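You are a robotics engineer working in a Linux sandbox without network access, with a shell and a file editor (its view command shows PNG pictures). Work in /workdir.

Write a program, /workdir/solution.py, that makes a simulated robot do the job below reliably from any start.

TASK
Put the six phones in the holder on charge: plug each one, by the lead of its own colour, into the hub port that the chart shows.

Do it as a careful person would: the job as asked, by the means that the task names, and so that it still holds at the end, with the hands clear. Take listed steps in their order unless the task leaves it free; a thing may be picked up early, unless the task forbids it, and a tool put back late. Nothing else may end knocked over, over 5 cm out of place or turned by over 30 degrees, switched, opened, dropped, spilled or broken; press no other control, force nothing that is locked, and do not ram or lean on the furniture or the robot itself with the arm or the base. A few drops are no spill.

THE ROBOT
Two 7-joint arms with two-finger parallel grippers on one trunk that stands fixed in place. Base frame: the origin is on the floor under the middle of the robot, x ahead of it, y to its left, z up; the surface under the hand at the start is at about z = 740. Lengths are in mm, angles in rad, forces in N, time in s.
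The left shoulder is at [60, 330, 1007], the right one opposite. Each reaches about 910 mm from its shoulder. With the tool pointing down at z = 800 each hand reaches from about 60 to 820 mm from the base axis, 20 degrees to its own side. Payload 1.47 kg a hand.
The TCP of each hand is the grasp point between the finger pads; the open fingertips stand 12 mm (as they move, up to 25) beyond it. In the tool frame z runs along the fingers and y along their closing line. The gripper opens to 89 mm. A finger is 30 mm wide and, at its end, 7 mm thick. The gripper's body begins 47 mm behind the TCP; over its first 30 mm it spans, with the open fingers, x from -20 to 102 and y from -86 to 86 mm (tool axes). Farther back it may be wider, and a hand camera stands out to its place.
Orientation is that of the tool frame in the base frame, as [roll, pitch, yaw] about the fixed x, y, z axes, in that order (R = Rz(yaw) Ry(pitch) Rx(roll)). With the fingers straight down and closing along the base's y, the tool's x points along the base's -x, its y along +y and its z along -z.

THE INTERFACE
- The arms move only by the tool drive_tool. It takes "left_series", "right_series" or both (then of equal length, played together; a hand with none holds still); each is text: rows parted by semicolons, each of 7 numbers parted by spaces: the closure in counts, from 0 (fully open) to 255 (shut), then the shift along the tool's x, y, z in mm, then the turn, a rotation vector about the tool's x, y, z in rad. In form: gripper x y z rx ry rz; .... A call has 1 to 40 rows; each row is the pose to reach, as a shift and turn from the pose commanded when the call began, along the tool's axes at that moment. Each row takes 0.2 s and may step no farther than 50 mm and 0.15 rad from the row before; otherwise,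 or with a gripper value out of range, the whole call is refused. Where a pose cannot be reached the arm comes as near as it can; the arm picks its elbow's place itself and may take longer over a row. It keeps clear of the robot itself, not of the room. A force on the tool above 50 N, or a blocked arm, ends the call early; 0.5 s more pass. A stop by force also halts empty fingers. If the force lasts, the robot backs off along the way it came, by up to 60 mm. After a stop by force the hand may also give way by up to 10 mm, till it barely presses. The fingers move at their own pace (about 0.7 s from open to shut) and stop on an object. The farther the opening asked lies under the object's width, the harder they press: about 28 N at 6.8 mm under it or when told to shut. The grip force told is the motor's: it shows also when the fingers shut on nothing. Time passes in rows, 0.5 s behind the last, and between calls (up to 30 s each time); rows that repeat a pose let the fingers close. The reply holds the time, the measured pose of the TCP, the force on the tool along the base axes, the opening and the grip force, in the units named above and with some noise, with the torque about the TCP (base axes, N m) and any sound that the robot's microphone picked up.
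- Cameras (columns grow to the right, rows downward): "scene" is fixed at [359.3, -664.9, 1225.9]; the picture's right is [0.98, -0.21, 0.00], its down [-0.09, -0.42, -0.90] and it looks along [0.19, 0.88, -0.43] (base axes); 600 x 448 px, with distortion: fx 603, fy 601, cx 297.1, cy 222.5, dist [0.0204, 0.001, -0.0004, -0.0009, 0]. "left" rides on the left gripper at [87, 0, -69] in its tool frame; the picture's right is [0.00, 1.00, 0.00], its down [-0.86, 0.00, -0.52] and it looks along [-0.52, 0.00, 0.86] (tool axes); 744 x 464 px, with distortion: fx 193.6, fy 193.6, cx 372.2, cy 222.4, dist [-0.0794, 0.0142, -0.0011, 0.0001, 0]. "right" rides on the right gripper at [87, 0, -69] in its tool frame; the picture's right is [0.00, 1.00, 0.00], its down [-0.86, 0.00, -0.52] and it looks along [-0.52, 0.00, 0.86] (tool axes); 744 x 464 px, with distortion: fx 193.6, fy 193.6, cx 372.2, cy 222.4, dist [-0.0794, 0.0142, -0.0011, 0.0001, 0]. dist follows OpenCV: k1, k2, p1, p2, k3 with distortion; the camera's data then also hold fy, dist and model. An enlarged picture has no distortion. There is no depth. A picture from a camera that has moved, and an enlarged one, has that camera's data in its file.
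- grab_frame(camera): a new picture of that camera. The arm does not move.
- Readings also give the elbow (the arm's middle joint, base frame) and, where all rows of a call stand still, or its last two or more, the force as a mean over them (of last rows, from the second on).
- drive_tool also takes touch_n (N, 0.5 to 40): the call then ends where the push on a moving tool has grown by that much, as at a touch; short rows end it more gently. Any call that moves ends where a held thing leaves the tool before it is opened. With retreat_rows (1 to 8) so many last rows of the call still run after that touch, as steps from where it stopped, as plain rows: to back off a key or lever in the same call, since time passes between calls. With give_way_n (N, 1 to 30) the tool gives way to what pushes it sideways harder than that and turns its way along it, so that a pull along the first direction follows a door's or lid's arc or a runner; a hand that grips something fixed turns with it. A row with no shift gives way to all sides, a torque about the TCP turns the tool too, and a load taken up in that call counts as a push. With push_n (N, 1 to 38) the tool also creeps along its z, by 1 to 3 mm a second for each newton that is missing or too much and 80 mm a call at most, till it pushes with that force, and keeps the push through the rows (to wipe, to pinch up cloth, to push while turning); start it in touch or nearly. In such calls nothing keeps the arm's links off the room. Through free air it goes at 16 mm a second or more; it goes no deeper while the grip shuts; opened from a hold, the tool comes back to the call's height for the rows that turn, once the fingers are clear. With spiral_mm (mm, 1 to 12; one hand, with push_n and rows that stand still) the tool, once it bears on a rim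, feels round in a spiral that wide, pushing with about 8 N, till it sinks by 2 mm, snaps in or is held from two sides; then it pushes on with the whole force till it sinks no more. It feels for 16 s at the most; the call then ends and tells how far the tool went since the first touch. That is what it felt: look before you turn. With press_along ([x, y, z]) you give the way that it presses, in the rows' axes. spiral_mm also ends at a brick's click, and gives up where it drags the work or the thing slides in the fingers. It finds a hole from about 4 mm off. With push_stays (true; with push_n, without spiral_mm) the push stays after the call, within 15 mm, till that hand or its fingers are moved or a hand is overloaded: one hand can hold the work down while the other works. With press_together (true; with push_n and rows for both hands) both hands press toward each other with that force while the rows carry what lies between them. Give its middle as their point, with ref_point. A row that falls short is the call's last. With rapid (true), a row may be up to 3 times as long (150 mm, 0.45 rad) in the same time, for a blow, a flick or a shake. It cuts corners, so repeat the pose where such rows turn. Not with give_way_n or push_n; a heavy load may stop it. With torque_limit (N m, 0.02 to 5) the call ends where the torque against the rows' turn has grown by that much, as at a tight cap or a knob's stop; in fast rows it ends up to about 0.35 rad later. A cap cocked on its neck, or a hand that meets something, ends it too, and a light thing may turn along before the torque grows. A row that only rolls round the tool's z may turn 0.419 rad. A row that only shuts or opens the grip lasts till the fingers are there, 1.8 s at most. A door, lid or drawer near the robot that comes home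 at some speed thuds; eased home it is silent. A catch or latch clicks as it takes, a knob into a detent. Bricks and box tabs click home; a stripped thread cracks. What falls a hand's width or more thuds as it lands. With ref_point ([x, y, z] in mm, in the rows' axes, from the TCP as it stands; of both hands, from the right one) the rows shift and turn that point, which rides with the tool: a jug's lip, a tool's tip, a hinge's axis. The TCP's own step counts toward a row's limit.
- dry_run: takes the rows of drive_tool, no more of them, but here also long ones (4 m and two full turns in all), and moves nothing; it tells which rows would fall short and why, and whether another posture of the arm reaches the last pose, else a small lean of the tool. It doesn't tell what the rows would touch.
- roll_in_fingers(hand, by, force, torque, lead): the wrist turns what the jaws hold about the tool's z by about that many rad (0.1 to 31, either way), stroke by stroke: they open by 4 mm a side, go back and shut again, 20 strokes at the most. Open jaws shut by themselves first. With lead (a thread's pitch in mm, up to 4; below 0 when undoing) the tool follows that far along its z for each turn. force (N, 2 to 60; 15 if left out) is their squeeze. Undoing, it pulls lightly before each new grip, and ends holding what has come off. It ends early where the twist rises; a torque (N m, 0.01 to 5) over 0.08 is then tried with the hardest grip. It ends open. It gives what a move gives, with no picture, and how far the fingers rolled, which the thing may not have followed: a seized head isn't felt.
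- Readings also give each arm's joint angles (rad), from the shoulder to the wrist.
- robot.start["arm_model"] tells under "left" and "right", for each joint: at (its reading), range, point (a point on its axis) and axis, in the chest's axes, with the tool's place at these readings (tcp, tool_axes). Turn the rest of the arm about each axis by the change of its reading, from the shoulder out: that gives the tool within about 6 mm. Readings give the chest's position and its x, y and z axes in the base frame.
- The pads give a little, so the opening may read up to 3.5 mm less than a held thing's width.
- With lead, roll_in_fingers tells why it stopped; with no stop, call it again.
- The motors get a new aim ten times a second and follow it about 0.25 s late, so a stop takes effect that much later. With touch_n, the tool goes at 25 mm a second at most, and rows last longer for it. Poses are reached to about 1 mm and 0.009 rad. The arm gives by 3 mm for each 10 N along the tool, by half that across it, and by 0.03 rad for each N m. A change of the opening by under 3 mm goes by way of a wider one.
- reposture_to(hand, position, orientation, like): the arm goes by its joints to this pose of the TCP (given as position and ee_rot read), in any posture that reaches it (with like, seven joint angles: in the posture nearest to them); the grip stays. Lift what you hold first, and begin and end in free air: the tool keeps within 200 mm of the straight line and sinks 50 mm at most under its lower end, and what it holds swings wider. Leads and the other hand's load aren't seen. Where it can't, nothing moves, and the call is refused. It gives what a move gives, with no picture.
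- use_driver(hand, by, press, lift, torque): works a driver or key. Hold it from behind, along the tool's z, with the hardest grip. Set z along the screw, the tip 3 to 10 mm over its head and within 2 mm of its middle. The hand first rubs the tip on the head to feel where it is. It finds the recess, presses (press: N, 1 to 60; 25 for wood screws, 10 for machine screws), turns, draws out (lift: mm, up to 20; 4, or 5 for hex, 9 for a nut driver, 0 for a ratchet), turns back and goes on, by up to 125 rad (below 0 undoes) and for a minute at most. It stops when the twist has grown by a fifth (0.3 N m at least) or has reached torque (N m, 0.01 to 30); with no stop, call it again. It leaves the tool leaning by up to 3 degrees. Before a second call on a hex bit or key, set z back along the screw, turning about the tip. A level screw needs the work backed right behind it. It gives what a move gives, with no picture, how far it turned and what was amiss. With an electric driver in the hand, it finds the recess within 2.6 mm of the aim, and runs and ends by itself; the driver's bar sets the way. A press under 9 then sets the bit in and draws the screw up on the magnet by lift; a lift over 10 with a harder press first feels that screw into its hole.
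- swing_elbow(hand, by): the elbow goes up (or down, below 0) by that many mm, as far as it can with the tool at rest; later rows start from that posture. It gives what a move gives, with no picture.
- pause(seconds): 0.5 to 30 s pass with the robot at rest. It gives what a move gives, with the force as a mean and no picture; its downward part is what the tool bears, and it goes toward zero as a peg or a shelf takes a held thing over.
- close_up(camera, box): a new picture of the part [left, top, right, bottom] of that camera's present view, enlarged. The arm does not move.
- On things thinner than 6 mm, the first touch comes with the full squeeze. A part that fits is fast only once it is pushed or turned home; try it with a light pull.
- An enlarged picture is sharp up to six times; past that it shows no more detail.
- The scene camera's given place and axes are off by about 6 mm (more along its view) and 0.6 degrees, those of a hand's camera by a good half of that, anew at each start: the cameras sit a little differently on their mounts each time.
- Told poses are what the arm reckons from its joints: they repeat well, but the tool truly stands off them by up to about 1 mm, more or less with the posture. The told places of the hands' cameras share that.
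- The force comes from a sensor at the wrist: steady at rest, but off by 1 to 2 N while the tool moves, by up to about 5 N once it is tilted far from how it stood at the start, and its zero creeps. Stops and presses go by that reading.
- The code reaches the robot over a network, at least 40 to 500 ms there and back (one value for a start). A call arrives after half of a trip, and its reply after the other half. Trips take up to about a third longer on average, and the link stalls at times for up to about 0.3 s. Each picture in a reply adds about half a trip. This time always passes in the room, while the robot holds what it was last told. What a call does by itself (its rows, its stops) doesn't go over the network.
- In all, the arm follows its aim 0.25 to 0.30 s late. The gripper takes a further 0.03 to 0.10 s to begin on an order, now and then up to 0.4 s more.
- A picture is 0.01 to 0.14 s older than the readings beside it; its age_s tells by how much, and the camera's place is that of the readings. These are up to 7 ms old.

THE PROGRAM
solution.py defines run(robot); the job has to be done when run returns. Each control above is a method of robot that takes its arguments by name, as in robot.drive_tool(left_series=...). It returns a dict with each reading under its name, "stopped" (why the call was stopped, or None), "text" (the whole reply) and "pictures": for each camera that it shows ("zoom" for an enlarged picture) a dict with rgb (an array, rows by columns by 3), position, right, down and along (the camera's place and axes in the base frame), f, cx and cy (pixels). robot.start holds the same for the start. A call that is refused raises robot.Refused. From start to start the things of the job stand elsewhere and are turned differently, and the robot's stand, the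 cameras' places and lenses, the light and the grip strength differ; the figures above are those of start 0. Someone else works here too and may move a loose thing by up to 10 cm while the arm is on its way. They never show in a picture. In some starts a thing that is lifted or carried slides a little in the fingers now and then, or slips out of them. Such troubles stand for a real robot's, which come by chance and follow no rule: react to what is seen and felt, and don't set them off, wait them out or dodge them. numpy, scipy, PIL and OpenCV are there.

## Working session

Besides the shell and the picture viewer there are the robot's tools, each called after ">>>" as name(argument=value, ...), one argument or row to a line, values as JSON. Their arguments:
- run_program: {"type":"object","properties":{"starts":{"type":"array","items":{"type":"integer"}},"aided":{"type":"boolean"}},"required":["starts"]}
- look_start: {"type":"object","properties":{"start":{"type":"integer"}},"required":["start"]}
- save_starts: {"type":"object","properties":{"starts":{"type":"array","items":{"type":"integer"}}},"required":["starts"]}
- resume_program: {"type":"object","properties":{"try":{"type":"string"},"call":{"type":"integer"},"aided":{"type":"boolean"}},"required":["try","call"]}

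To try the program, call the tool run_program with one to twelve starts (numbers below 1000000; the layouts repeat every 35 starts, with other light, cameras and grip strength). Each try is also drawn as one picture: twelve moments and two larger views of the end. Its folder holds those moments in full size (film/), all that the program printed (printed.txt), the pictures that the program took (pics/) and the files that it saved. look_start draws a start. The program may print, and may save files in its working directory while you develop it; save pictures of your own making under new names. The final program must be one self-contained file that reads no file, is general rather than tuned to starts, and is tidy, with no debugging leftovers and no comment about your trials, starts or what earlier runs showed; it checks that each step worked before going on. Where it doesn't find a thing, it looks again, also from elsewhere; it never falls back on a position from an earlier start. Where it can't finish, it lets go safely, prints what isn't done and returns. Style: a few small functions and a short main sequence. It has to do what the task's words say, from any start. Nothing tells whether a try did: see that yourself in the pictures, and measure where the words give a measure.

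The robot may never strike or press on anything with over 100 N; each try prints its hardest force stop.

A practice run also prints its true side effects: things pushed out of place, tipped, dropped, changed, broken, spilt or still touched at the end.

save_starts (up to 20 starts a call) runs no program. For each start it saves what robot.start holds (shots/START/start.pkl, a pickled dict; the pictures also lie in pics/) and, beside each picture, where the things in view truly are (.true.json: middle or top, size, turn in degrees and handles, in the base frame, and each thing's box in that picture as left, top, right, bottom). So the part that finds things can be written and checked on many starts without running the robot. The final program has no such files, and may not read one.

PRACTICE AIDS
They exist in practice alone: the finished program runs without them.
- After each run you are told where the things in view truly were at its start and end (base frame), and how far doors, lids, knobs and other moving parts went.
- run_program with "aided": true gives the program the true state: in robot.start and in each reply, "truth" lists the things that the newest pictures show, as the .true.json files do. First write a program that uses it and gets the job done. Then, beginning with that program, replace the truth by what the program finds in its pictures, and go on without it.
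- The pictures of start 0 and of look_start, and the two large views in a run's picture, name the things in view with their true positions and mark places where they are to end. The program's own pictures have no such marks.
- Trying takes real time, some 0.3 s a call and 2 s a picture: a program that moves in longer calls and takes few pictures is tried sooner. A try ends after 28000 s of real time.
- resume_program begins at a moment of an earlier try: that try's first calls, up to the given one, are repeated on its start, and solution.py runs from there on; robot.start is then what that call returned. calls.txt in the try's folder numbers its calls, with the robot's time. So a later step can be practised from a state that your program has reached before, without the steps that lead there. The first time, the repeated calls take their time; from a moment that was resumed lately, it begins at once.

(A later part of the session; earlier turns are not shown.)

```bash
cd /workdir; cat src/a_head.py src/b_arm.py src/c_view.py
```

```text
"""Puts six phones on charge, each by the lead of its colour and in the hub port that the chart shows.

The hand cameras find the hub, the phones and the chart. For each lead the hand on its side picks up the small plug
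and lifts it until the wide plug hangs free. The other hand takes that one in the air and plugs it into the hub, and
then the first plugs the phone in. A plug counts as seated once it has snapped in and has not popped out again.
A step that fails raises Setback, and the next one is chosen from what the hands then hold.
"""
import itertools
from collections import namedtuple

import cv2
import numpy as np
from scipy.optimize import least_squares, linear_sum_assignment
from scipy.spatial.transform import Rotation as Rot

X, Y, Z = np.eye(3)
TABLE = 740.0
PAINTS = {"red": (0.62, 0.17, 0.15), "blue": (0.16, 0.28, 0.54), "green": (0.19, 0.47, 0.27),
          "yellow": (0.88, 0.71, 0.13), "purple": (0.52, 0.35, 0.75), "white": (1.0, 1.0, 1.0)}

# A plug: width, thickness and length of its body, radius of its edges, length of its tip, size of its socket.
Kind = namedtuple("Kind", "name width thick length radius tip socket")
WIDE = Kind("wide", 16.05, 9.0, 28.0, 1.9, 9.0, (6.6, 14.2))
FLAT = Kind("flat", 13.1, 8.0, 26.0, 1.9, 7.0, (5.0, 10.5))
ROUND = Kind("round", 10.15, 10.15, 27.5, 5.07, 12.0, (4.8, 4.8))
CABLE = Kind("cable", 4.0, 4.0, 36.0, 2.0, 0.0, None)
STEPS, MISSES, ROUNDS = 20, 8, 2  # A lead gets so many steps or misses in a row, and so many such rounds.
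BEVEL = 1.8
PORTS = np.outer(85 - 34 * np.arange(6), Y)


class Setback(Exception):
    """A step did not work out."""


def need(outcome, otherwise):
    """The outcome of a step, which has to be a good one."""
    if not outcome:
        raise Setback(otherwise)
    return outcome


def attempt(step, *arguments):
    """Takes a step; returns what went wrong in it, or None."""
    try:
        step(*arguments)
    except (Setback, ValueError, cv2.error) as setback:  # A fit that breaks down is a setback like any other.
        note('SETBACK' if isinstance(setback, Setback) else 'ERROR ' + __import__('traceback').format_exc(), setback) #DEV
        return str(setback)
    return None


def unit(v):
    return np.asarray(v, float) / np.linalg.norm(v)


def turn(vector):
    return Rot.from_rotvec(vector).as_matrix()


def frame(z, x):
    """The rotation with this z axis whose x axis lies nearest to x."""
    z = unit(z)
    x = unit(x - z * np.dot(x, z))
    return np.column_stack([x, np.cross(z, x), z])


# ---- The arms --------------------------------------------------------------------------------------------------------

ARM = np.s_[-6:]  # Of the balls that cover an arm, those behind its hand.


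class Chain:
    """Kinematics of one arm."""

    def __init__(self, start, side):
        model = start["arm_model"][side]
        chest, origin = np.array(start["chest axes"]).T, np.array(start["chest position"])
        self.zero, self.range = np.array(model["at"]), np.array(model["range"])
        self.range[3] = 0.75, 3.08  # The elbow is kept from being stretched out or folded up.
        self.points = np.array(model["point"]) @ chest.T + origin
        self.axes = np.array([unit(chest @ a) for a in model["axis"]])
        self.tcp, self.tool = chest @ model["tcp"] + origin, chest @ np.array(model["tool_axes"]).T

    def forward(self, q):
        """The TCP, the tool's axes and each joint's point and axis, for one posture or an array of them."""
        steps = turn(((q - self.zero)[..., None] * self.axes).reshape(-1, 3)).reshape(*q.shape, 3, 3)
        R, t, points, axes = np.broadcast_to(np.eye(3), (*q.shape[:-1], 3, 3)), 0, [], []
        for point, axis, step in zip(self.points, self.axes, np.moveaxis(steps, -3, 0)):
            points.append(R @ point + t)
            axes.append(R @ axis)
            R = R @ step
            t = points[-1] - R @ point
        return R @ self.tcp + t, R @ self.tool, np.array(points), np.array(axes)

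    def offset(self, q, p, R):
        """How far a posture misses a pose, how each joint moves the tool, and the joints' points and axes."""
        at, tool, points, axes = self.forward(q)
        miss = np.r_[p - at, 300 * Rot.from_matrix(R @ tool.T).as_rotvec()]
        return miss, np.vstack([np.cross(axes, at - points).T, 300 * axes.T]), points, axes

    def follow(self, q, p, R):
        """The postures that a straight move to a pose goes through, and how far the last one misses it."""
        path = []
        for remaining in [*range(10, 0, -1), 1, 1]:
            miss, J, _, _ = self.offset(q, p, R)
            q = q + np.linalg.solve(J.T @ J + 30 * np.eye(7), J.T @ miss / remaining)
            path.append(q)
        return np.array(path), np.linalg.norm(miss)

    def inverse(self, p, R, seed, wall):
        """Joints near the seed for a pose, clear of their limits and of the wall, and how far they miss it."""
        q, low, high = seed.copy(), self.range[:, 0] + 0.3, self.range[:, 1] - 0.3
        stay = np.array([1, 1, 4, 1, 1, 1, 1.0])
        for _ in range(60):
            miss, J, points, axes = self.offset(q, p, R)
            over = np.clip(q, low, high) - q
            elbow = points[3] + 100 * axes[3]
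            outward, beyond = np.cross(axes, elbow - points)[:, 1] * (np.arange(7) < 3), elbow[1] + 75 - wall
            H = J.T @ J + np.diag(stay + 400 * (over != 0) + 30) + 0.01 * np.outer(outward, outward) * (beyond > 0)
            step = np.linalg.solve(H, J.T @ miss + stay * (seed - q) + 400 * over - 0.01 * outward * max(beyond, 0))
            q = q + step * min(1, 0.4 / np.abs(step).max())
            if np.abs(step).max() < 1e-3:
                break
        return q, np.linalg.norm(miss)

    def legal(self, q):
        return (q > self.range[:, 0] + 0.12).all() and (q < self.range[:, 1] - 0.12).all()

    def elbow(self, q):
        return self.forward(q)[2][3]

    def outermost(self, q):
        """How far to the left the elbow's housing gets in some postures."""
        _, _, points, axes = self.forward(q)
        return np.max(points[3, ..., 1] + 100 * axes[3, ..., 1]) + 45

    def strain(self, q):
        """How awkward a posture is: near a limit, wrist straight, elbow low or far out."""
        elbow = self.elbow(q)
        room = np.minimum(q - self.range[:, 0], self.range[:, 1] - q)
        shortfalls = [*(6 * (0.45 - room)), 8 * (0.4 - abs(q[5])), (1080 - elbow[2]) / 50, (abs(elbow[1]) - 400) / 25]
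        return np.sum(np.maximum(shortfalls, 0) ** 2) + 0.2 * q[2] ** 2

    def postures(self, p, R, wall):
        """All distinct postures that reach a pose."""
        wrist = p - 247 * R[:, 2] - self.points[0]
        heading, found = np.arctan2(wrist[1], wrist[0]) * self.axes[0, 2], []
        wrists = (0, 1), (0, -0.7), (1.7, 0.9), (-1.7, 0.9)
        arms = [(swivel, 0.3, *wrist) for swivel in (0, 0.9, -0.9) for wrist in wrists]
        for swivel, q2, q5, q6 in arms + [(-1.1, 1, -2.3, 0.6), (1.1, 1, 2.3, 0.6)]:
            seed = np.array([heading - swivel, q2, swivel, 1.9, q5, q6, 0])
            _, tool, _, axes = self.forward(seed)
            roll = np.arctan2(np.cross(tool[:, 0], R[:, 0]) @ axes[6], tool[:, 0] @ R[:, 0])
            for seed[6] in [roll] + [roll - 2 * np.pi * np.sign(roll)] * int(abs(roll) > 2.3):
                q, miss = self.inverse(p, R, seed, wall)
                if miss < 2.5 and self.legal(q) and all(np.abs(q - other).max() > 0.4 for other in found):
                    found.append(q)
        return found

    def balls(self, q, opening):
        """Middles and radii of balls that cover the hand, the wrist and the elbow."""
        p, R, points, axes = self.forward(q)
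        middles, radii = hand_balls(p, R, opening)
        arm = [points[5] + 45 * axes[5], points[5] - 45 * axes[5], (points[3] + 2 * points[5]) / 3,
               (2 * points[3] + points[5]) / 3, points[3], points[3] + 100 * axes[3]]
        return np.concatenate([middles, np.stack(arm, -2)], -2), np.r_[radii, 45, 45, 55, 55, 55, 55]

    def bulk(self, q, opening):
        """The larger of those balls, and more for the upper arm and its column."""
        middles, radii = self.balls(q, opening)
        shoulder = self.points[1]
        upper = [*np.linspace(shoulder, self.elbow(q), 3, endpoint=False), shoulder - 100 * Z, shoulder - 200 * Z]
        return np.vstack([middles[-12:], upper]), np.r_[radii[-12:], np.full(len(upper), 50)]

    def effort(self, q0, q1):
        """How much the joints and the tool turn between two postures."""
        tools = Rot.from_matrix(self.forward(np.linspace(q0, q1, 9))[1])
        return 0.05 * np.abs(q1 - q0).sum() + 0.5 * (tools[1:] * tools[:-1].inv()).magnitude().sum()


def between(postures, count):
    """The postures with so many steps from each to the next."""
    legs = [np.linspace(a, b, count, endpoint=False) for a, b in zip(postures, postures[1:])]
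    return np.vstack([*legs, postures[-1]])


def hand_balls(p, R, opening):
    """Middles and radii of balls that cover the fingers, the gripper, its camera and the wrist."""
    half = opening / 2
    side = [(11, half + 3.5, 20, 4), (-11, half + 3.5, 20, 4), (8, half + 7, 8, 7.5), (-8, half + 7, 8, 7.5),
            (0, half + 6, -16, 14), (0, 0.7 * half + 44, -42, 12), (0, 26, -68, 27), (0, 20, -115, 34)]
    balls = np.array([(x, s * y, z, r) for x, y, z, r in side for s in (1, -1)]
                     + [(-40, 0, -98, 24), (95, 0, -80, 24), (0, 0, -175, 45), (0, 0, -247, 45)])
    return p[..., None, :] + balls[:, :3] @ R.swapaxes(-1, -2), balls[:, 3]


class Hand:
    """One arm with its gripper and camera."""

    def __init__(self, robot, side, bench):
        self.robot, self.side, self.bench, self.chain = robot, side, bench, Chain(robot.start, side)
        self.sign, self.closure, self.other = 1 if side == "left" else -1, 0, None
        self.held, self.firm = None, False  # The plug in the tool's frame, and whether it can be plugged in like that.
        self.mount, self.white = np.zeros(6), np.full(3, 210.0)
        self.read(robot.start)
        self.lens = robot.start["pictures"][side]
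        eye, axes = View(self.lens, self).told
        self.camera = self.R.T @ (eye - self.p), self.R.T @ axes

    def read(self, reply):
        get = lambda name: np.array(reply[f"{self.side}_{name}"], float)
        self.p, self.R = get("position"), Rot.from_euler("xyz", get("ee_rot")).as_matrix()
        self.q, self.force, self.width = get("joint angles"), get("force"), float(get("width"))
        self.stopped = reply["stopped"]
        self.reply = reply #DEV

    def keeps(self, reply):
        """Reads a reply, and tells whether what the hand held is still held as it was."""
        self.read(reply)
        if self.held and (self.width < 1.2 or self.firm and abs(self.width - self.held.kind.width) > 1.3):
            self.held, self.firm = self.held if self.width >= 1.2 else None, False
            return False
        return True

    def hear(self, reply):
        """Takes in the readings after a move, which must not have lost a plug or run into something."""
        self.bench.sounds += str(reply.get("heard"))
        own, other = self.keeps(reply), self.other.keeps(reply)
        need(own and (other or self.held), "a plug slipped in the fingers")
        need(not any(word in (self.stopped or "") for word in ("limit", "blocked")), "the arm ran into something")

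    def move(self, p=None, R=None, opening=None, step=35.0, rest=0, **options):
        """A straight move of the TCP, after which `rest` rows stand still."""
        if p is not None:
            path, _ = self.chain.follow(self.q, p, self.R if R is None else R)
            limit = max(self.bench.wall, self.chain.outermost(self.q) + 1)
            need(self.chain.outermost(path) < limit, "the elbow has no room")
        if opening is not None:
            self.closure = int(np.clip(round(255 * (1 - opening / 88.7)), 0, 255))
        shift = np.zeros(3) if p is None else self.R.T @ (p - self.p)
        spin = np.zeros(3) if R is None else Rot.from_matrix(self.R.T @ R).as_rotvec()
        count = int(min(40 - rest, max(np.linalg.norm(shift) / step, np.linalg.norm(spin) / 0.14) + 1))
        shares = [*np.linspace(0, 1, count + 1)[1:], *[1] * rest]
        rows = [f"{self.closure} " + " ".join(f"{v:.4f}" for v in s * np.r_[shift, spin]) for s in shares]
        try:
            self.hear(self.robot.drive_tool(**{f"{self.side}_series": "; ".join(rows)}, **options))
        except self.robot.Refused as refusal:
            raise Setback("a move was refused") from refusal
        log('move', self, p, R, options) #DEV

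    def room(self, q):
        """How far each part of the arm stays from solid things and the other arm, and from the finished leads."""
        middles, radii = self.chain.balls(q, self.width)
        others, sizes = self.other.chain.bulk(self.other.q, self.other.width)
        apart = (np.linalg.norm(middles[..., None, :] - others, axis=-1) - sizes - 55).min(-1)
        boxes = np.array([*self.bench.boxes, block(self.chain.points[1], [-60, -60], [60, 60, 0])])
        solid = np.min([distance(middles, boxes), middles[..., 2] - TABLE, apart], axis=0)
        return np.array([solid, distance(middles, self.bench.arches)]) - radii

    def reaches(self, p, R, q, margin, parts=slice(None)):
        """Whether the arm gets from a posture to a pose nearby, and keeps so far from solid things there."""
        q, miss = self.chain.inverse(p, R, q, self.bench.wall)
        return miss < 3 and self.chain.legal(q) and self.room(q)[0, parts].min() > margin

    def choices(self, p, R):
        """The postures for a pose, and those near the wall once more with the elbow farther in."""
        chain, wall = self.chain, self.bench.wall
        found = chain.postures(p, R, wall)
        return found + [chain.inverse(p, R, q, wall - 50)[0] for q in found if chain.outermost(q) > wall - 80]

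    def glide(self, postures, R, *places):
        """Where straight moves through some places take those of the postures whose arm stays clear on the way."""
        for p in places:
            paths = [self.chain.follow(q, p, R) for q in postures]
            postures = [path[-1] for path, miss in paths
                        if miss < 3 and self.chain.legal(path) and self.room(path)[0, :, ARM].min() > 0]
        return postures

    def route(self, goal, arch):
        """Postures on a clear way to a goal posture, on which the TCP arches up by about so much; or None."""
        shares, chain = np.linspace(0, 1, 7)[:, None], self.chain
        line = self.q + shares * (goal - self.q)
        start, finish = chain.forward(line[[0, -1]])[0]
        wanted = start + shares * (finish - start) + 4 * arch * shares * (1 - shares) * Z
        least = np.minimum(self.room(line[[0, -1]]).min(1, keepdims=True), 22) - 8
        bent = lambda v: line + np.pad(v.reshape(-1, 7), ((1, 1), (0, 0)))

        def costs(v):
            q = bent(v)
            tight = np.maximum(least + 6 - self.room(between(q, 3)), 0)
            beyond = q - np.clip(q, chain.range[:, 0] + 0.12, chain.range[:, 1] - 0.12)
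            terms = np.diff(q, axis=0), (chain.forward(q)[0] - wanted) / 200, tight / 10, 10 * beyond
            return np.concatenate([term.ravel() for term in terms])

        def direct(q):
            stray = np.linalg.norm(chain.forward(np.linspace(q[0], q[-1], len(q)))[0] - chain.forward(q)[0], axis=1)
            return stray.max() < 35 and (self.room(np.linspace(q[0], q[-1], 6 * len(q))) > least).all()

        easy = direct(line) and np.linalg.norm(chain.forward(line)[0] - wanted, axis=1).max() < 45
        q = line if easy else bent(least_squares(costs, np.zeros(35), max_nfev=12, ftol=0.01).x)
        route = []
        while len(q) > 1:
            stop = next((i for i in range(len(q) - 1, 0, -1) if direct(q[:i + 1])), None)
            if stop is None:
                return None
            route.append(q[stop])
            q = q[stop:]
        return route

    def reposture(self, q, pose=None, splits=4):
        """A move by the joints, in halves if it is long or is refused; tells whether it got there."""
        p, R = pose or self.chain.forward(q)[:2]
        halves = lambda: self.reposture((self.q + q) / 2, None, splits - 1) and self.reposture(q, pose, splits - 1)
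        if splits > 1 and np.abs(q - self.q).max() > 1.4:
            return halves()
        try:
            self.hear(self.robot.reposture_to(hand=self.side, position=p.tolist(), like=q.tolist(),
                                              orientation=Rot.from_matrix(R).as_euler("xyz").tolist()))
            log('repo', self, p, R, np.round(q - self.q, 2)) #DEV
        except self.robot.Refused:
            note('REFUSED', splits, self.side, self.q, q, self.other.q) #DEV
            if splits:
                return halves()
            self.move(p, R)
        return not self.stopped and np.linalg.norm(self.p - p) < 15

    def travel(self, p, R, goals=None):
        """A move through free air to a pose; tells whether it got there."""
        goals = self.chain.postures(p, R, self.bench.wall) if goals is None else goals
        goals = [q for q in goals if self.room(q)[0].min() > 3]
        for goal in sorted(goals, key=lambda q: self.chain.strain(q) + self.chain.effort(self.q, q))[:3]:
            route = self.route(goal, 0) or self.route(goal, 150)
            if not route: note('NOROUTE', self.side, self.q, goal) #DEV
            if route and all(self.reposture(q) for q in route[:-1]) and self.reposture(goal, (p, R)):
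                return True
        note('NOTRAVEL', self.side, p, R.ravel(), len(goals)) #DEV
        return False

    def shift(self, p, R):
        """A short move through free air that keeps the arm's posture; tells whether it got there."""
        goal, _ = self.chain.inverse(p, R, self.q, self.bench.wall)
        return self.reaches(p, R, self.q, 3) and self.travel(p, R, [goal])

    def aim(self, eye, target, up=X):
        """Carries the camera to a place from which it looks at a target."""
        R = frame(target - eye, np.cross(target - eye, up)) @ self.camera[1].T
        return self.travel(eye - R @ self.camera[0], R)

    def look(self, points, margin=6):
        """An enlarged picture that holds the given points."""
        whole = View(self.lens, self)
        whole.told = self.p + self.R @ self.camera[0], self.R @ self.camera[1]
        pixels, size = whole.place(self.mount).project(points), np.array(whole.rgb.shape[1::-1], float)
        half = size * np.clip(np.max((np.ptp(pixels, axis=0) / 2 + margin) / size), 1 / 12, 0.4)
        middle = np.clip((pixels.min(0) + pixels.max(0)) / 2, half, size - half)
        box = [int(round(v)) for v in (*(middle - half), *(middle + half))]
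        reply = self.robot.close_up(camera=self.side, box=box)
        self.reply = {**self.reply, 'truth': reply.get('truth')} #DEV
        return View(reply["pictures"]["zoom"], self)


# ---- Pictures --------------------------------------------------------------------------------------------------------

class View:
    """A picture of a hand's camera, placed with the correction of that camera's mount."""

    def __init__(self, picture, hand):
        self.rgb, self.white, self.paints = np.asarray(picture["rgb"]), hand.white, {}
        self.focal = np.array([picture["f"], picture.get("fy", picture["f"])])
        self.centre = np.array([picture["cx"], picture["cy"]])
        self.dist = np.array(picture.get("dist", np.zeros(5)), float)
        self.told = np.array(picture["position"]), np.column_stack([picture[k] for k in ("right", "down", "along")])
        self.place(hand.mount)
        self.tool, self.mount, self.truths = (hand.p.copy(), hand.R.copy()), hand.mount.copy(), hand.reply.get('truth') #DEV

    def place(self, mount):
        self.eye, self.axes = self.told[0] + self.told[1] @ mount[:3], self.told[1] @ turn(mount[3:])
        return self

    def project(self, points):
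        local = (np.asarray(points, float) - self.eye) @ self.axes
        xy = local[..., :2] / np.maximum(local[..., 2:], 1)
        r2 = np.minimum((xy ** 2).sum(-1, keepdims=True), 9)
        k1, k2, p1, p2, _ = self.dist
        xy = xy * (1 + k1 * r2 + k2 * r2 ** 2 + 2 * (xy @ [p2, p1])[..., None]) + r2 * [p2, p1]
        return xy * self.focal + self.centre

    def ray(self, point):
        return unit(point - self.eye)

    def shows(self, points):
        pixels = self.project(points)
        return ((pixels > 0) & (pixels < self.rgb.shape[1::-1])).all(-1)

    def sample(self, points, image):
        return pick(image, self.project(points))

    def paint(self, colour):
        """For each pixel about 1 where it shows that colour, and about 0 elsewhere."""
        if colour not in self.paints:
            rgb = cv2.GaussianBlur(self.rgb.astype(np.float32), (0, 0), 0.7) / self.white
            light = rgb.mean(-1)
            tint = (rgb - light[..., None]) / (light[..., None] + 0.04)
            if colour == "white":
                amount = light * (2.9 - 5.4 * np.linalg.norm(tint, axis=-1)) - 0.5
            else:
                hue = np.array(PAINTS[colour]) / np.mean(PAINTS[colour]) - 1
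                along, across = tint @ unit(hue), tint @ unit(np.cross(hue, np.ones(3)))
                amount = (along - 1.3 * abs(across)) / np.linalg.norm(hue) * 1.4
            self.paints[colour] = np.clip(amount, 0, 1).astype(np.float32)
        return self.paints[colour]


def pick(image, pixels):
    flat = pixels.reshape(-1, pixels.shape[-2], 2).astype(np.float32)
    values = cv2.remap(image, flat, None, cv2.INTER_LINEAR, borderMode=cv2.BORDER_REPLICATE)
    return values.reshape(pixels.shape[:-1] + image.shape[2:])


def sheet(middle, half_height, half_width, step, up=X, left=Y):
    """A grid of points in a plane, laid out like a picture of it."""
    rows = step * np.arange(round(half_height / step), -round(half_height / step) - 1, -1)[:, None, None]
    columns = step * np.arange(round(half_width / step), -round(half_width / step) - 1, -1)[None, :, None]
    return middle + rows * up + columns * left


def best_match(image, pattern, grid):
    """The grid point on which a pattern fits the image best, and how well."""
    _, score, _, (column, row) = cv2.minMaxLoc(cv2.matchTemplate(image, pattern, cv2.TM_CCOEFF_NORMED))
    return grid[row + pattern.shape[0] // 2, column + pattern.shape[1] // 2], score


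def around(middle, *half):
    """The corners of a box."""
    return middle + np.array(list(itertools.product(*[(-h, h) for h in half])))
```

```bash
cd /workdir; cat src/f_survey.py src/y_main.py src/f_lead.py src/dev.py src/z_dev.py; ls runs/032_start67 | head -30; ls runs/032_start67 | grep -i insp
```

```text
# ---- Looking round ---------------------------------------------------------------------------------------------------

def rise(hand, height=TABLE + 175):
    """Takes the hand straight up to a height, unless it is higher."""
    place = np.array([*hand.p[:2], height])
    if hand.p[2] < height and (hand.glide([hand.q], hand.R, place) or not hand.shift(place, hand.R)):
        hand.move(place, step=25)


def park(hand):
    """Takes the hand up and out of the way."""
    place = hand.bench.hub * [0, 1, 1] + [400, 310 * hand.sign, 260]
    if np.linalg.norm(hand.p - place) > 20:
        rise(hand)
        hand.travel(place, frame([0.2, 0, -1], X))


def sight_hub(hands):
    """A first place for the hub, from the pictures at the start or else from above the table."""
    hub, score = max((find_hub(View(hand.lens, hand)) for hand in hands), key=lambda found: found[1])
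    for eye in ([480, 0, 1080], [420, -100, 1120], [540, 60, 1120]):
        if score < 0.62 and hands[0].aim(np.array(eye), np.array([*eye[:2], TABLE])):
            hub, score = find_hub(hands[0].look(around(np.array([*eye[:2], TABLE]), 400, 400, 0)))
    need(score >= 0.62, "the hub is not to be seen")
    return hub


def calibrate(hand):
    """Finds the camera's mount and colour cast, and the hub, from three views of the ports; returns the first."""
    bench, views, side = hand.bench, [], hand.sign * Y
    for eye, target, up in ((-60 * X + 70 * side + 200 * Z, -60 * X + 70 * side, X),
                            (-110 * X + 20 * side + 190 * Z, 30 * X + 20 * side, X),
                            (-100 * X + 60 * side + 190 * Z, 40 * X + 60 * side, -X)):
        if hand.aim(bench.hub + eye, bench.hub + target, up):
            views.append(hand.look(around(bench.hub - 15 * X, 35, 125, 0)))
    hand.white = hub_white(need(views, "the hub is out of reach")[0], bench.hub)
    for view in views:
        view.white = hand.white
    hand.mount, bench.hub, heading = fit_ports(views, bench.hub)
    bench.heading = heading if abs(heading) > 0.02 else 0.0
    bench.update()
    return views[0].place(hand.mount)


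def survey_phones(hand):
    """The sockets of the phones on the hand's side, from as many views as it takes."""
    hub, views, phones = hand.bench.hub, [], {}
    for x, y in ((130, 50), (130, 150), (100, 100), (150, 0)):
        if 2 * len(phones) < len(PAINTS) and hand.aim(hub + [x, y * hand.sign, 290], hub + [x + 30, y * hand.sign, 0]):
            views.append(hand.look(around(hub + [160, 110 * hand.sign, 95], 20, 115, 0)))
            phones = {c: s for c, s in find_phones(views, hub).items() if (s[0][1] - hub[1]) * hand.sign > 0}
    return phones


def survey_chart(hand, hub_view):
    """The port for each colour."""
    bench = hand.bench
    for eye in ([0, 0, 290], [40, -50, 320], [-40, 30, 260]):
        if hand.aim(bench.hub + eye, bench.hub + [330, 0, 50]):
            chart = hand.look(bench.hub + np.array([[290, 280, 80], [290, -280, 80], [370, 0, 370]]))
            ports = read_chart(chart, hub_view, bench.hub + PORTS @ turn(Z * bench.heading).T)
            if ports:
                return ports
    raise Setback("the chart cannot be read")


def survey(hands):
    """Finds the hub, the phones and the chart, and lists the leads from the middle outward."""
    bench, phones = hands[0].bench, {}
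    if bench.hub is None:
        bench.hub = sight_hub(hands)
        bench.update()
    for hand in hands:
        park(hand.other)
        hub_view = calibrate(hand)
        phones[hand] = survey_phones(hand)
    ports = survey_chart(hand, hub_view)
    leads = [Lead(hand, colour, ports[colour], *socket) for hand in hands for colour, socket in phones[hand].items()]
    bench.leads = sorted(leads, key=lambda lead: abs(lead.phone.at[1] - bench.hub[1] + 15))
    bench.update()
    need(len(leads) == len(PAINTS), "its phone is not to be seen")


def sits(hand, end):
    """Whether a hand's camera shows an end's plug standing over its socket."""
    view, body = hand.look(around(end.at + 15 * Z, 15, 15, 25)), sheet(end.at + 20 * Z, 6, 3, 1.0, Z, Y)
    dump(f'{tag()}_inspect_{end.colour}', view, socket=end.at); note('inspect', end, round(find_socket(view, end.at, end.kind, end.face, 3)[1], 2), round(float(view.sample(body, view.paint(end.colour)).mean()), 2)) #DEV
    covered = find_socket(view, end.at, end.kind, end.face, 3)[1] < 0.85
    return covered and view.sample(body, view.paint(end.colour)).max() > 0.3


def inspect(hand):
    """Looks whether the plugs of the leads on the hand's side are still in their sockets."""
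    bench = hand.bench
    park(hand.other)
    need(hand.aim(bench.hub + [0, 70 * hand.sign, 330], bench.hub + [70, 70 * hand.sign, 0]), "there is no view")
    for end in (end for lead in bench.leads if lead.hand is hand for end in lead.ends if end.done):
        end.done, end.pops = sits(hand, end), bench.sounds.count("pop")
    bench.update()


# ---- The job ---------------------------------------------------------------------------------------------------------

def let_go(lead, hand):
    """Frees a hand without dropping the lead or pulling at a socket."""
    if hand.other.held and hand.p[2] > hand.other.p[2] + 250:
        hand_down(hand)
    elif hand.other.held or lead.phone.done:
        release(hand)
        hand.move(hand.p - 60 * hand.R[:, 2])
    elif lead.port.done:
        put_down(hand, hand.bench.hub + [-100, 290 * hand.sign, 0], hand.sign * Y)
    else:
        lay_out(hand)


def advance(lead, misses):
    """Does the next thing that a lead needs; after two misses in a row it gets a fresh start."""
    for end in lead.ends:
        confirm(end)
    held = [end for end in lead.ends if end.hand.held]
    amiss = [end for end in held if misses >= 2 or not end.hand.firm]
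    note('=====', lead.colour, 'let_go' if amiss else 'plug_in' if held == lead.loose else 'hand_over' if held == [lead.phone] else 'MIRROR' if held else 'unplug' if misses % 2 and lead.port.done else 'fetch', misses, lead.hand.reply['t'], 'call', _CALLS[0]) #DEV
    if amiss:
        let_go(lead, amiss[0].hand)
    elif held == lead.loose:
        plug_in(lead)
    elif held:
        hand_over(lead.port if lead.phone in held else lead.phone, misses)
    elif lead.port.done and misses % 2:
        unplug(lead.port)
    else:
        fetch(lead)


def connect(lead):
    """Works on a lead until both of its plugs sit, or for so many steps; the hands end empty."""
    misses, hands = 0, [end.hand for end in lead.ends]
    for step in range(2 * STEPS):
        if lead.done or (step >= STEPS or misses >= MISSES) and not any(hand.held for hand in hands):
            break
        trouble = attempt(advance, lead, misses)
        misses, lead.trouble = (misses + 1, trouble) if trouble else (0, lead.trouble)
        for hand in hands:
            if trouble and not hand.held:
                attempt(rise, hand)
        if trouble or lead.done or lead.moved and not any(hand.held for hand in hands): dump(f'{tag()}_scene', View(lead.hand.robot.grab_frame(camera='scene')['pictures']['scene'], lead.hand)) #DEV
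    lead.failures += not lead.done
    for hand in hands:
        if hand.held and attempt(let_go, lead, hand):
            attempt(release, hand)


def connect_all(hands):
    """Connects lead after lead, those that failed last, and looks at the plugs when one popped out and at the end."""
    bench = hands[0].bench
    for _ in range(ROUNDS * len(PAINTS)):
        waiting = [lead for lead in bench.leads if not lead.done and lead.failures < ROUNDS]
        if not waiting:
            return
        before = len(bench.sounds)
        connect(min(waiting, key=lambda lead: lead.failures))
        if "pop" in bench.sounds[before:] or all(lead.done or lead.failures == ROUNDS for lead in waiting):
            note('===== all inspect 0', hands[0].reply['t'], 'call', _CALLS[0]) #DEV
            for hand in hands:
                attempt(inspect, hand)


def report(leads, trouble):
    """Prints what is not done."""
    for colour in sorted(set(PAINTS) - {lead.colour for lead in leads}):
        print(f"Not done: the {colour} lead; {trouble}.")
    for lead in leads:
        for end in lead.loose:
            print(f"Not done: {end}; {lead.trouble or 'it came out again'}.")
            note("Not done:", end, lead.trouble) #DEV


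def run(robot):
    bench = Bench()
    left, right = hands = [Hand(robot, side, bench) for side in ("left", "right")]
    left.other, right.other = right, left
    trouble = attempt(survey, hands) and attempt(survey, hands)
    connect_all(hands)
    for hand in hands:
        if bench.hub is not None:
            attempt(park, hand)
    report(bench.leads, trouble)
# ---- The leads -------------------------------------------------------------------------------------------------------

class End:
    """One plug of a lead, with the socket that it belongs in, the colour round that socket and its hand."""

    def __init__(self, hand, colour, kind, at, face):
        self.hand, self.colour, self.kind, self.at, self.face = hand, colour, kind, at, face
        self.done, self.pops = False, 0  # Whether it sits, and how many pops had been heard when it last did.

    def __str__(self):
        return f"the {self.colour} lead's plug for the {'hub' if self.kind is WIDE else 'phone'}"


class Lead:
    """A lead with its two ends, the hub's first, and the hand on whose side it lies."""

    def __init__(self, hand, colour, port, socket, kind):
        self.hand, self.colour, self.moved, self.tried, self.failures, self.trouble = hand, colour, False, [], 0, None
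        self.port, self.phone = End(hand.other, colour, WIDE, port, "white"), End(hand, colour, kind, socket, colour)
        self.ends = [self.port, self.phone]

    @property
    def loose(self):
        return [end for end in self.ends if not end.done]

    @property
    def done(self):
        return not self.loose


import pickle, time
_T0 = time.time()
_LOG = open('log.txt', 'w') if __name__ != 'lib' else None
def note(*a):
    print(*a, file=_LOG, flush=True)
def log(kind, h, p, R, extra=''):
    e = '' if R is None else np.round(Rot.from_matrix(h.R.T @ R).as_rotvec(), 3)
    note(f"  {kind} {h.side[0]} t={h.reply['t']} rt={time.time()-_T0:.0f} p={h.p} err={'' if p is None else np.round(h.p - p, 1)} {e} F={h.force} w={h.width} q={np.round(h.q,2)} {extra}", (h.stopped or '')[:160], *[f'{k}: {v}' for k, v in h.reply.items() if not k.startswith(('left', 'right', 'chest', 'text', 'truth', 'stopped', 'pictures', 'arm_model')) and k != 't'])
def dump(name, v, **kw):
    d = dict(v.__dict__); d['paints'] = {}; ok, d['rgb'] = cv2.imencode('.png', v.rgb[..., ::-1]); d.update(kw)
    for k in ('plugs',):
        if k in d: d[k] = [(p.colour, p.kind.name, p.at, p.axes, p.score) for p in d[k]]
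    if 'guess' in d: p = d['guess']; d['guess'] = (p.colour, p.kind.name, p.at, p.axes, p.score)
    pickle.dump(d, open(name + '.pkl', 'wb'))


_N = [0]
def tag():
    _N[0] += 1
    return f'{_N[0]:03d}'
def brief(p):
    a = p.axes[:, 0]
    return f"{p.colour} {p.kind.name} {np.round(p.at, 1)} yaw={np.degrees(np.arctan2(a[1], a[0])):.0f} dip={np.degrees(np.arcsin(-a[2])):.0f} roll={np.degrees(np.arcsin(p.axes[2, 1])):.0f} s={p.score:.2f}"
def truth_of(view, p, hand=None):
    for t in (hand.reply.get('truth') if hand else view.truths) or []:
        if t['name'] == f"{p.colour} {'wide' if p.kind is WIDE else 'small'} plug":
            return f"TRUE {t['centre']} yaw {t['yaw']} tilt {t['tilt']} z {t['foot_top_z']}" + ('' if hand or not hasattr(p, 'axes') else f" err {np.round(p.at + p.axes[:, 0] * (p.kind.tip - t['size'][2] / 2) - t['centre'], 1)}")
    return ''




_run = run
_CALLS = [0]
class _Count:
    def __init__(self, robot): self.r = robot; self.start = robot.start; self.Refused = robot.Refused
    def __getattr__(self, name):
        def call(**kw):
            out = getattr(self.r, name)(**kw); _CALLS[0] += 1
            if out.get('heard') and 'snap' != out['heard']: note('HEARD', out['heard'])
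            if out.get('t', 0) > 2400: raise TimeoutError('dev limit')
            return out
        return call
def run(robot):
    import traceback
    np.set_printoptions(precision=2, suppress=True, linewidth=250)
    try:
        _run(_Count(robot))
    except Exception:
        note(traceback.format_exc()); print('CRASH', traceback.format_exc().strip().split('\n')[-1][:200])
    note('END cpu', round(time.process_time()), 'real', round(time.time() - _T0))
001_search_yellow.pkl
002_close_yellow.pkl
003_hang_yellow.pkl
004_hang_yellow.pkl
005_near_yellow.pkl
006_held_yellow.pkl
007_socket_yellow.pkl
008_seated_yellow.pkl
009_held_yellow.pkl
010_socket_yellow.pkl
011_seated_yellow.pkl
012_scene.pkl
013_search_green.pkl
014_close_green.pkl
015_hang_green.pkl
016_hang_green.pkl
017_hang_green.pkl
018_hang_green.pkl
019_near_green.pkl
020_held_green.pkl
021_socket_green.pkl
022_seated_green.pkl
023_held_green.pkl
024_socket_green.pkl
025_seated_green.pkl
026_scene.pkl
027_search_white.pkl
028_close_white.pkl
029_scene.pkl
030_search_white.pkl
083_inspect_green.pkl
084_inspect_green.pkl
085_inspect_blue.pkl
086_inspect_blue.pkl
087_inspect_red.pkl
088_inspect_red.pkl
089_inspect_yellow.pkl
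090_inspect_yellow.pkl
091_inspect_white.pkl
092_inspect_white.pkl
093_inspect_purple.pkl
094_inspect_purple.pkl
223_inspect_green.pkl
224_inspect_green.pkl
225_inspect_blue.pkl
226_inspect_blue.pkl
227_inspect_red.pkl
228_inspect_red.pkl
229_inspect_yellow.pkl
230_inspect_white.pkl
231_inspect_white.pkl
232_inspect_purple.pkl
233_inspect_purple.pkl
```

```bash
cd /workdir; export PYTHONPATH=$PYTHONPATH:/workdir:/workdir/tmp; for s in 50 51 53 55 57 64 67 68 69 74 84 96; do echo "$s: $(grep -h '^inspect' runs/032_start$s/log.txt | sed -E "s/inspect the (...).* for the (.).* ([-0-9.]+) ([0-9.]+)$/\1\2 \3\/\4/" | tr '\n' ';')"; done; grep -c ERROR runs/032_start*/log.txt; grep -h HEARD runs/032_start*/log.txt | sort | uniq -c; cat tmp/v.py; python3 tmp/v.py "032_start67/08[3-9]_inspect_* 032_start67/09*_inspect_*" 4 0.5
```

```text
50: greh 0.54/0.98;grep 0.48/0.98;bluh 0.6/1.0;blup 0.47/1.0;redh 0.57/0.77;redp 0.0/1.0;yelh 0.58/1.0;yelp 0.24/1.0;whih 0.26/1.0;whip 0.0/1.0;purh 0.61/1.0;purp 0.0/1.0;
51: greh 0.48/0.99;grep 0.0/0.99;bluh 0.53/0.95;blup 0.0/1.0;redh 0.51/0.94;redp 0.0/1.0;yelh 0.59/1.0;yelp 0.0/1.0;whih 0.09/0.91;whip 0.0/1.0;purh 0.45/0.41;purp 0.0/1.0;
53: greh 0.53/0.97;grep 0.17/1.0;bluh 0.59/1.0;blup 0.14/1.0;redh 0.48/0.71;redp 0.0/1.0;yelh 0.58/1.0;yelp 0.0/1.0;whih 0.23/0.7;whip 0.0/1.0;purh 0.6/1.0;purp 0.0/1.0;
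55: greh 0.54/0.98;grep -0.09/0.99;bluh 0.59/0.98;blup 0.0/1.0;redh 0.52/0.74;redp 0.0/1.0;yelh 0.5/1.0;yelp 0.0/1.0;whih 0.31/0.94;whip 0.57/1.0;purh 0.69/1.0;purp 0.0/1.0;
57: greh 0.47/0.95;grep -0.09/0.99;bluh 0.6/1.0;blup 0.0/1.0;redh 0.47/0.26;redp 0.0/1.0;yelh 0.6/1.0;yelp 0.0/1.0;whih 0.11/0.92;whip 0.0/1.0;purh 0.58/0.56;purp 0.0/1.0;
64: greh 0.55/0.99;grep 0.0/0.99;bluh 0.59/1.0;blup 0.0/1.0;redh 0.51/0.48;redp 0.0/1.0;yelh 0.55/0.39;yelp 0.07/1.0;whih 0.31/0.64;whip 0.0/1.0;purh 0.61/1.0;purp 0.27/1.0;
67: greh 0.56/1.0;grep 0.0/0.99;bluh 0.7/1.0;blup 0.04/1.0;redh 0.62/0.97;redp 0.0/1.0;yelh 0.56/0.0;yelp 0.0/1.0;whih 0.26/0.87;whip 0.0/1.0;purh 0.63/1.0;purp 0.0/1.0;greh 0.51/1.0;grep 0.0/0.99;bluh 0.6/1.0;blup 0.07/1.0;redh 0.59/0.97;redp 0.0/1.0;yelp 0.0/1.0;whih 0.33/0.82;whip 0.0/1.0;purh 0.59/1.0;purp 0.0/1.0;
68: greh 0.55/0.99;grep -0.08/0.99;bluh 0.69/1.0;blup 0.0/1.0;redh 0.57/0.99;redp 0.0/1.0;yelh 0.53/1.0;yelp 0.0/1.0;whih 0.14/0.84;whip 0.0/1.0;purh 0.59/1.0;purp 0.0/1.0;
69: greh 0.53/0.96;grep -0.02/1.0;bluh 0.59/1.0;blup 0.0/1.0;redh 0.45/0.46;redp 0.0/1.0;yelh 0.62/1.0;yelp 0.75/1.0;whih 0.49/0.82;whip 0.0/1.0;purh 0.6/1.0;purp 0.0/1.0;
74: greh 0.6/0.97;grep -0.09/0.98;bluh 0.59/1.0;blup 0.0/1.0;redh 0.52/0.65;redp 0.0/1.0;yelh 0.61/1.0;yelp 0.0/1.0;whih 0.15/0.92;whip 0.0/1.0;purh 0.6/1.0;purp 0.0/1.0;
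84: greh 0.54/1.0;grep 0.0/0.98;bluh 0.65/1.0;blup 0.29/1.0;redh 0.6/1.0;redp 0.0/1.0;yelh 0.6/1.0;yelp 0.0/1.0;whih 0.12/1.0;whip 0.0/1.0;purh 0.44/0.09;purp 0.0/1.0;
96: greh 0.56/0.99;grep 0.0/1.0;bluh 0.6/1.0;blup 0.0/1.0;redh 0.54/0.82;redp 0.0/1.0;yelh 0.63/1.0;yelp 0.0/1.0;whih 0.28/0.93;whip 0.0/1.0;purh 0.61/1.0;purp 0.0/1.0;
runs/032_start50/log.txt:0
runs/032_start51/log.txt:0
runs/032_start53/log.txt:0
runs/032_start55/log.txt:0
runs/032_start57/log.txt:0
runs/032_start64/log.txt:0
runs/032_start67/log.txt:0
runs/032_start68/log.txt:0
runs/032_start69/log.txt:0
runs/032_start74/log.txt:0
runs/032_start84/log.txt:0
runs/032_start96/log.txt:0
      2 HEARD thud
from dv import *
look(sys.argv[1],int(sys.argv[2]),float(sys.argv[3]),int(sys.argv[4]) if len(sys.argv)>4 else None)
```

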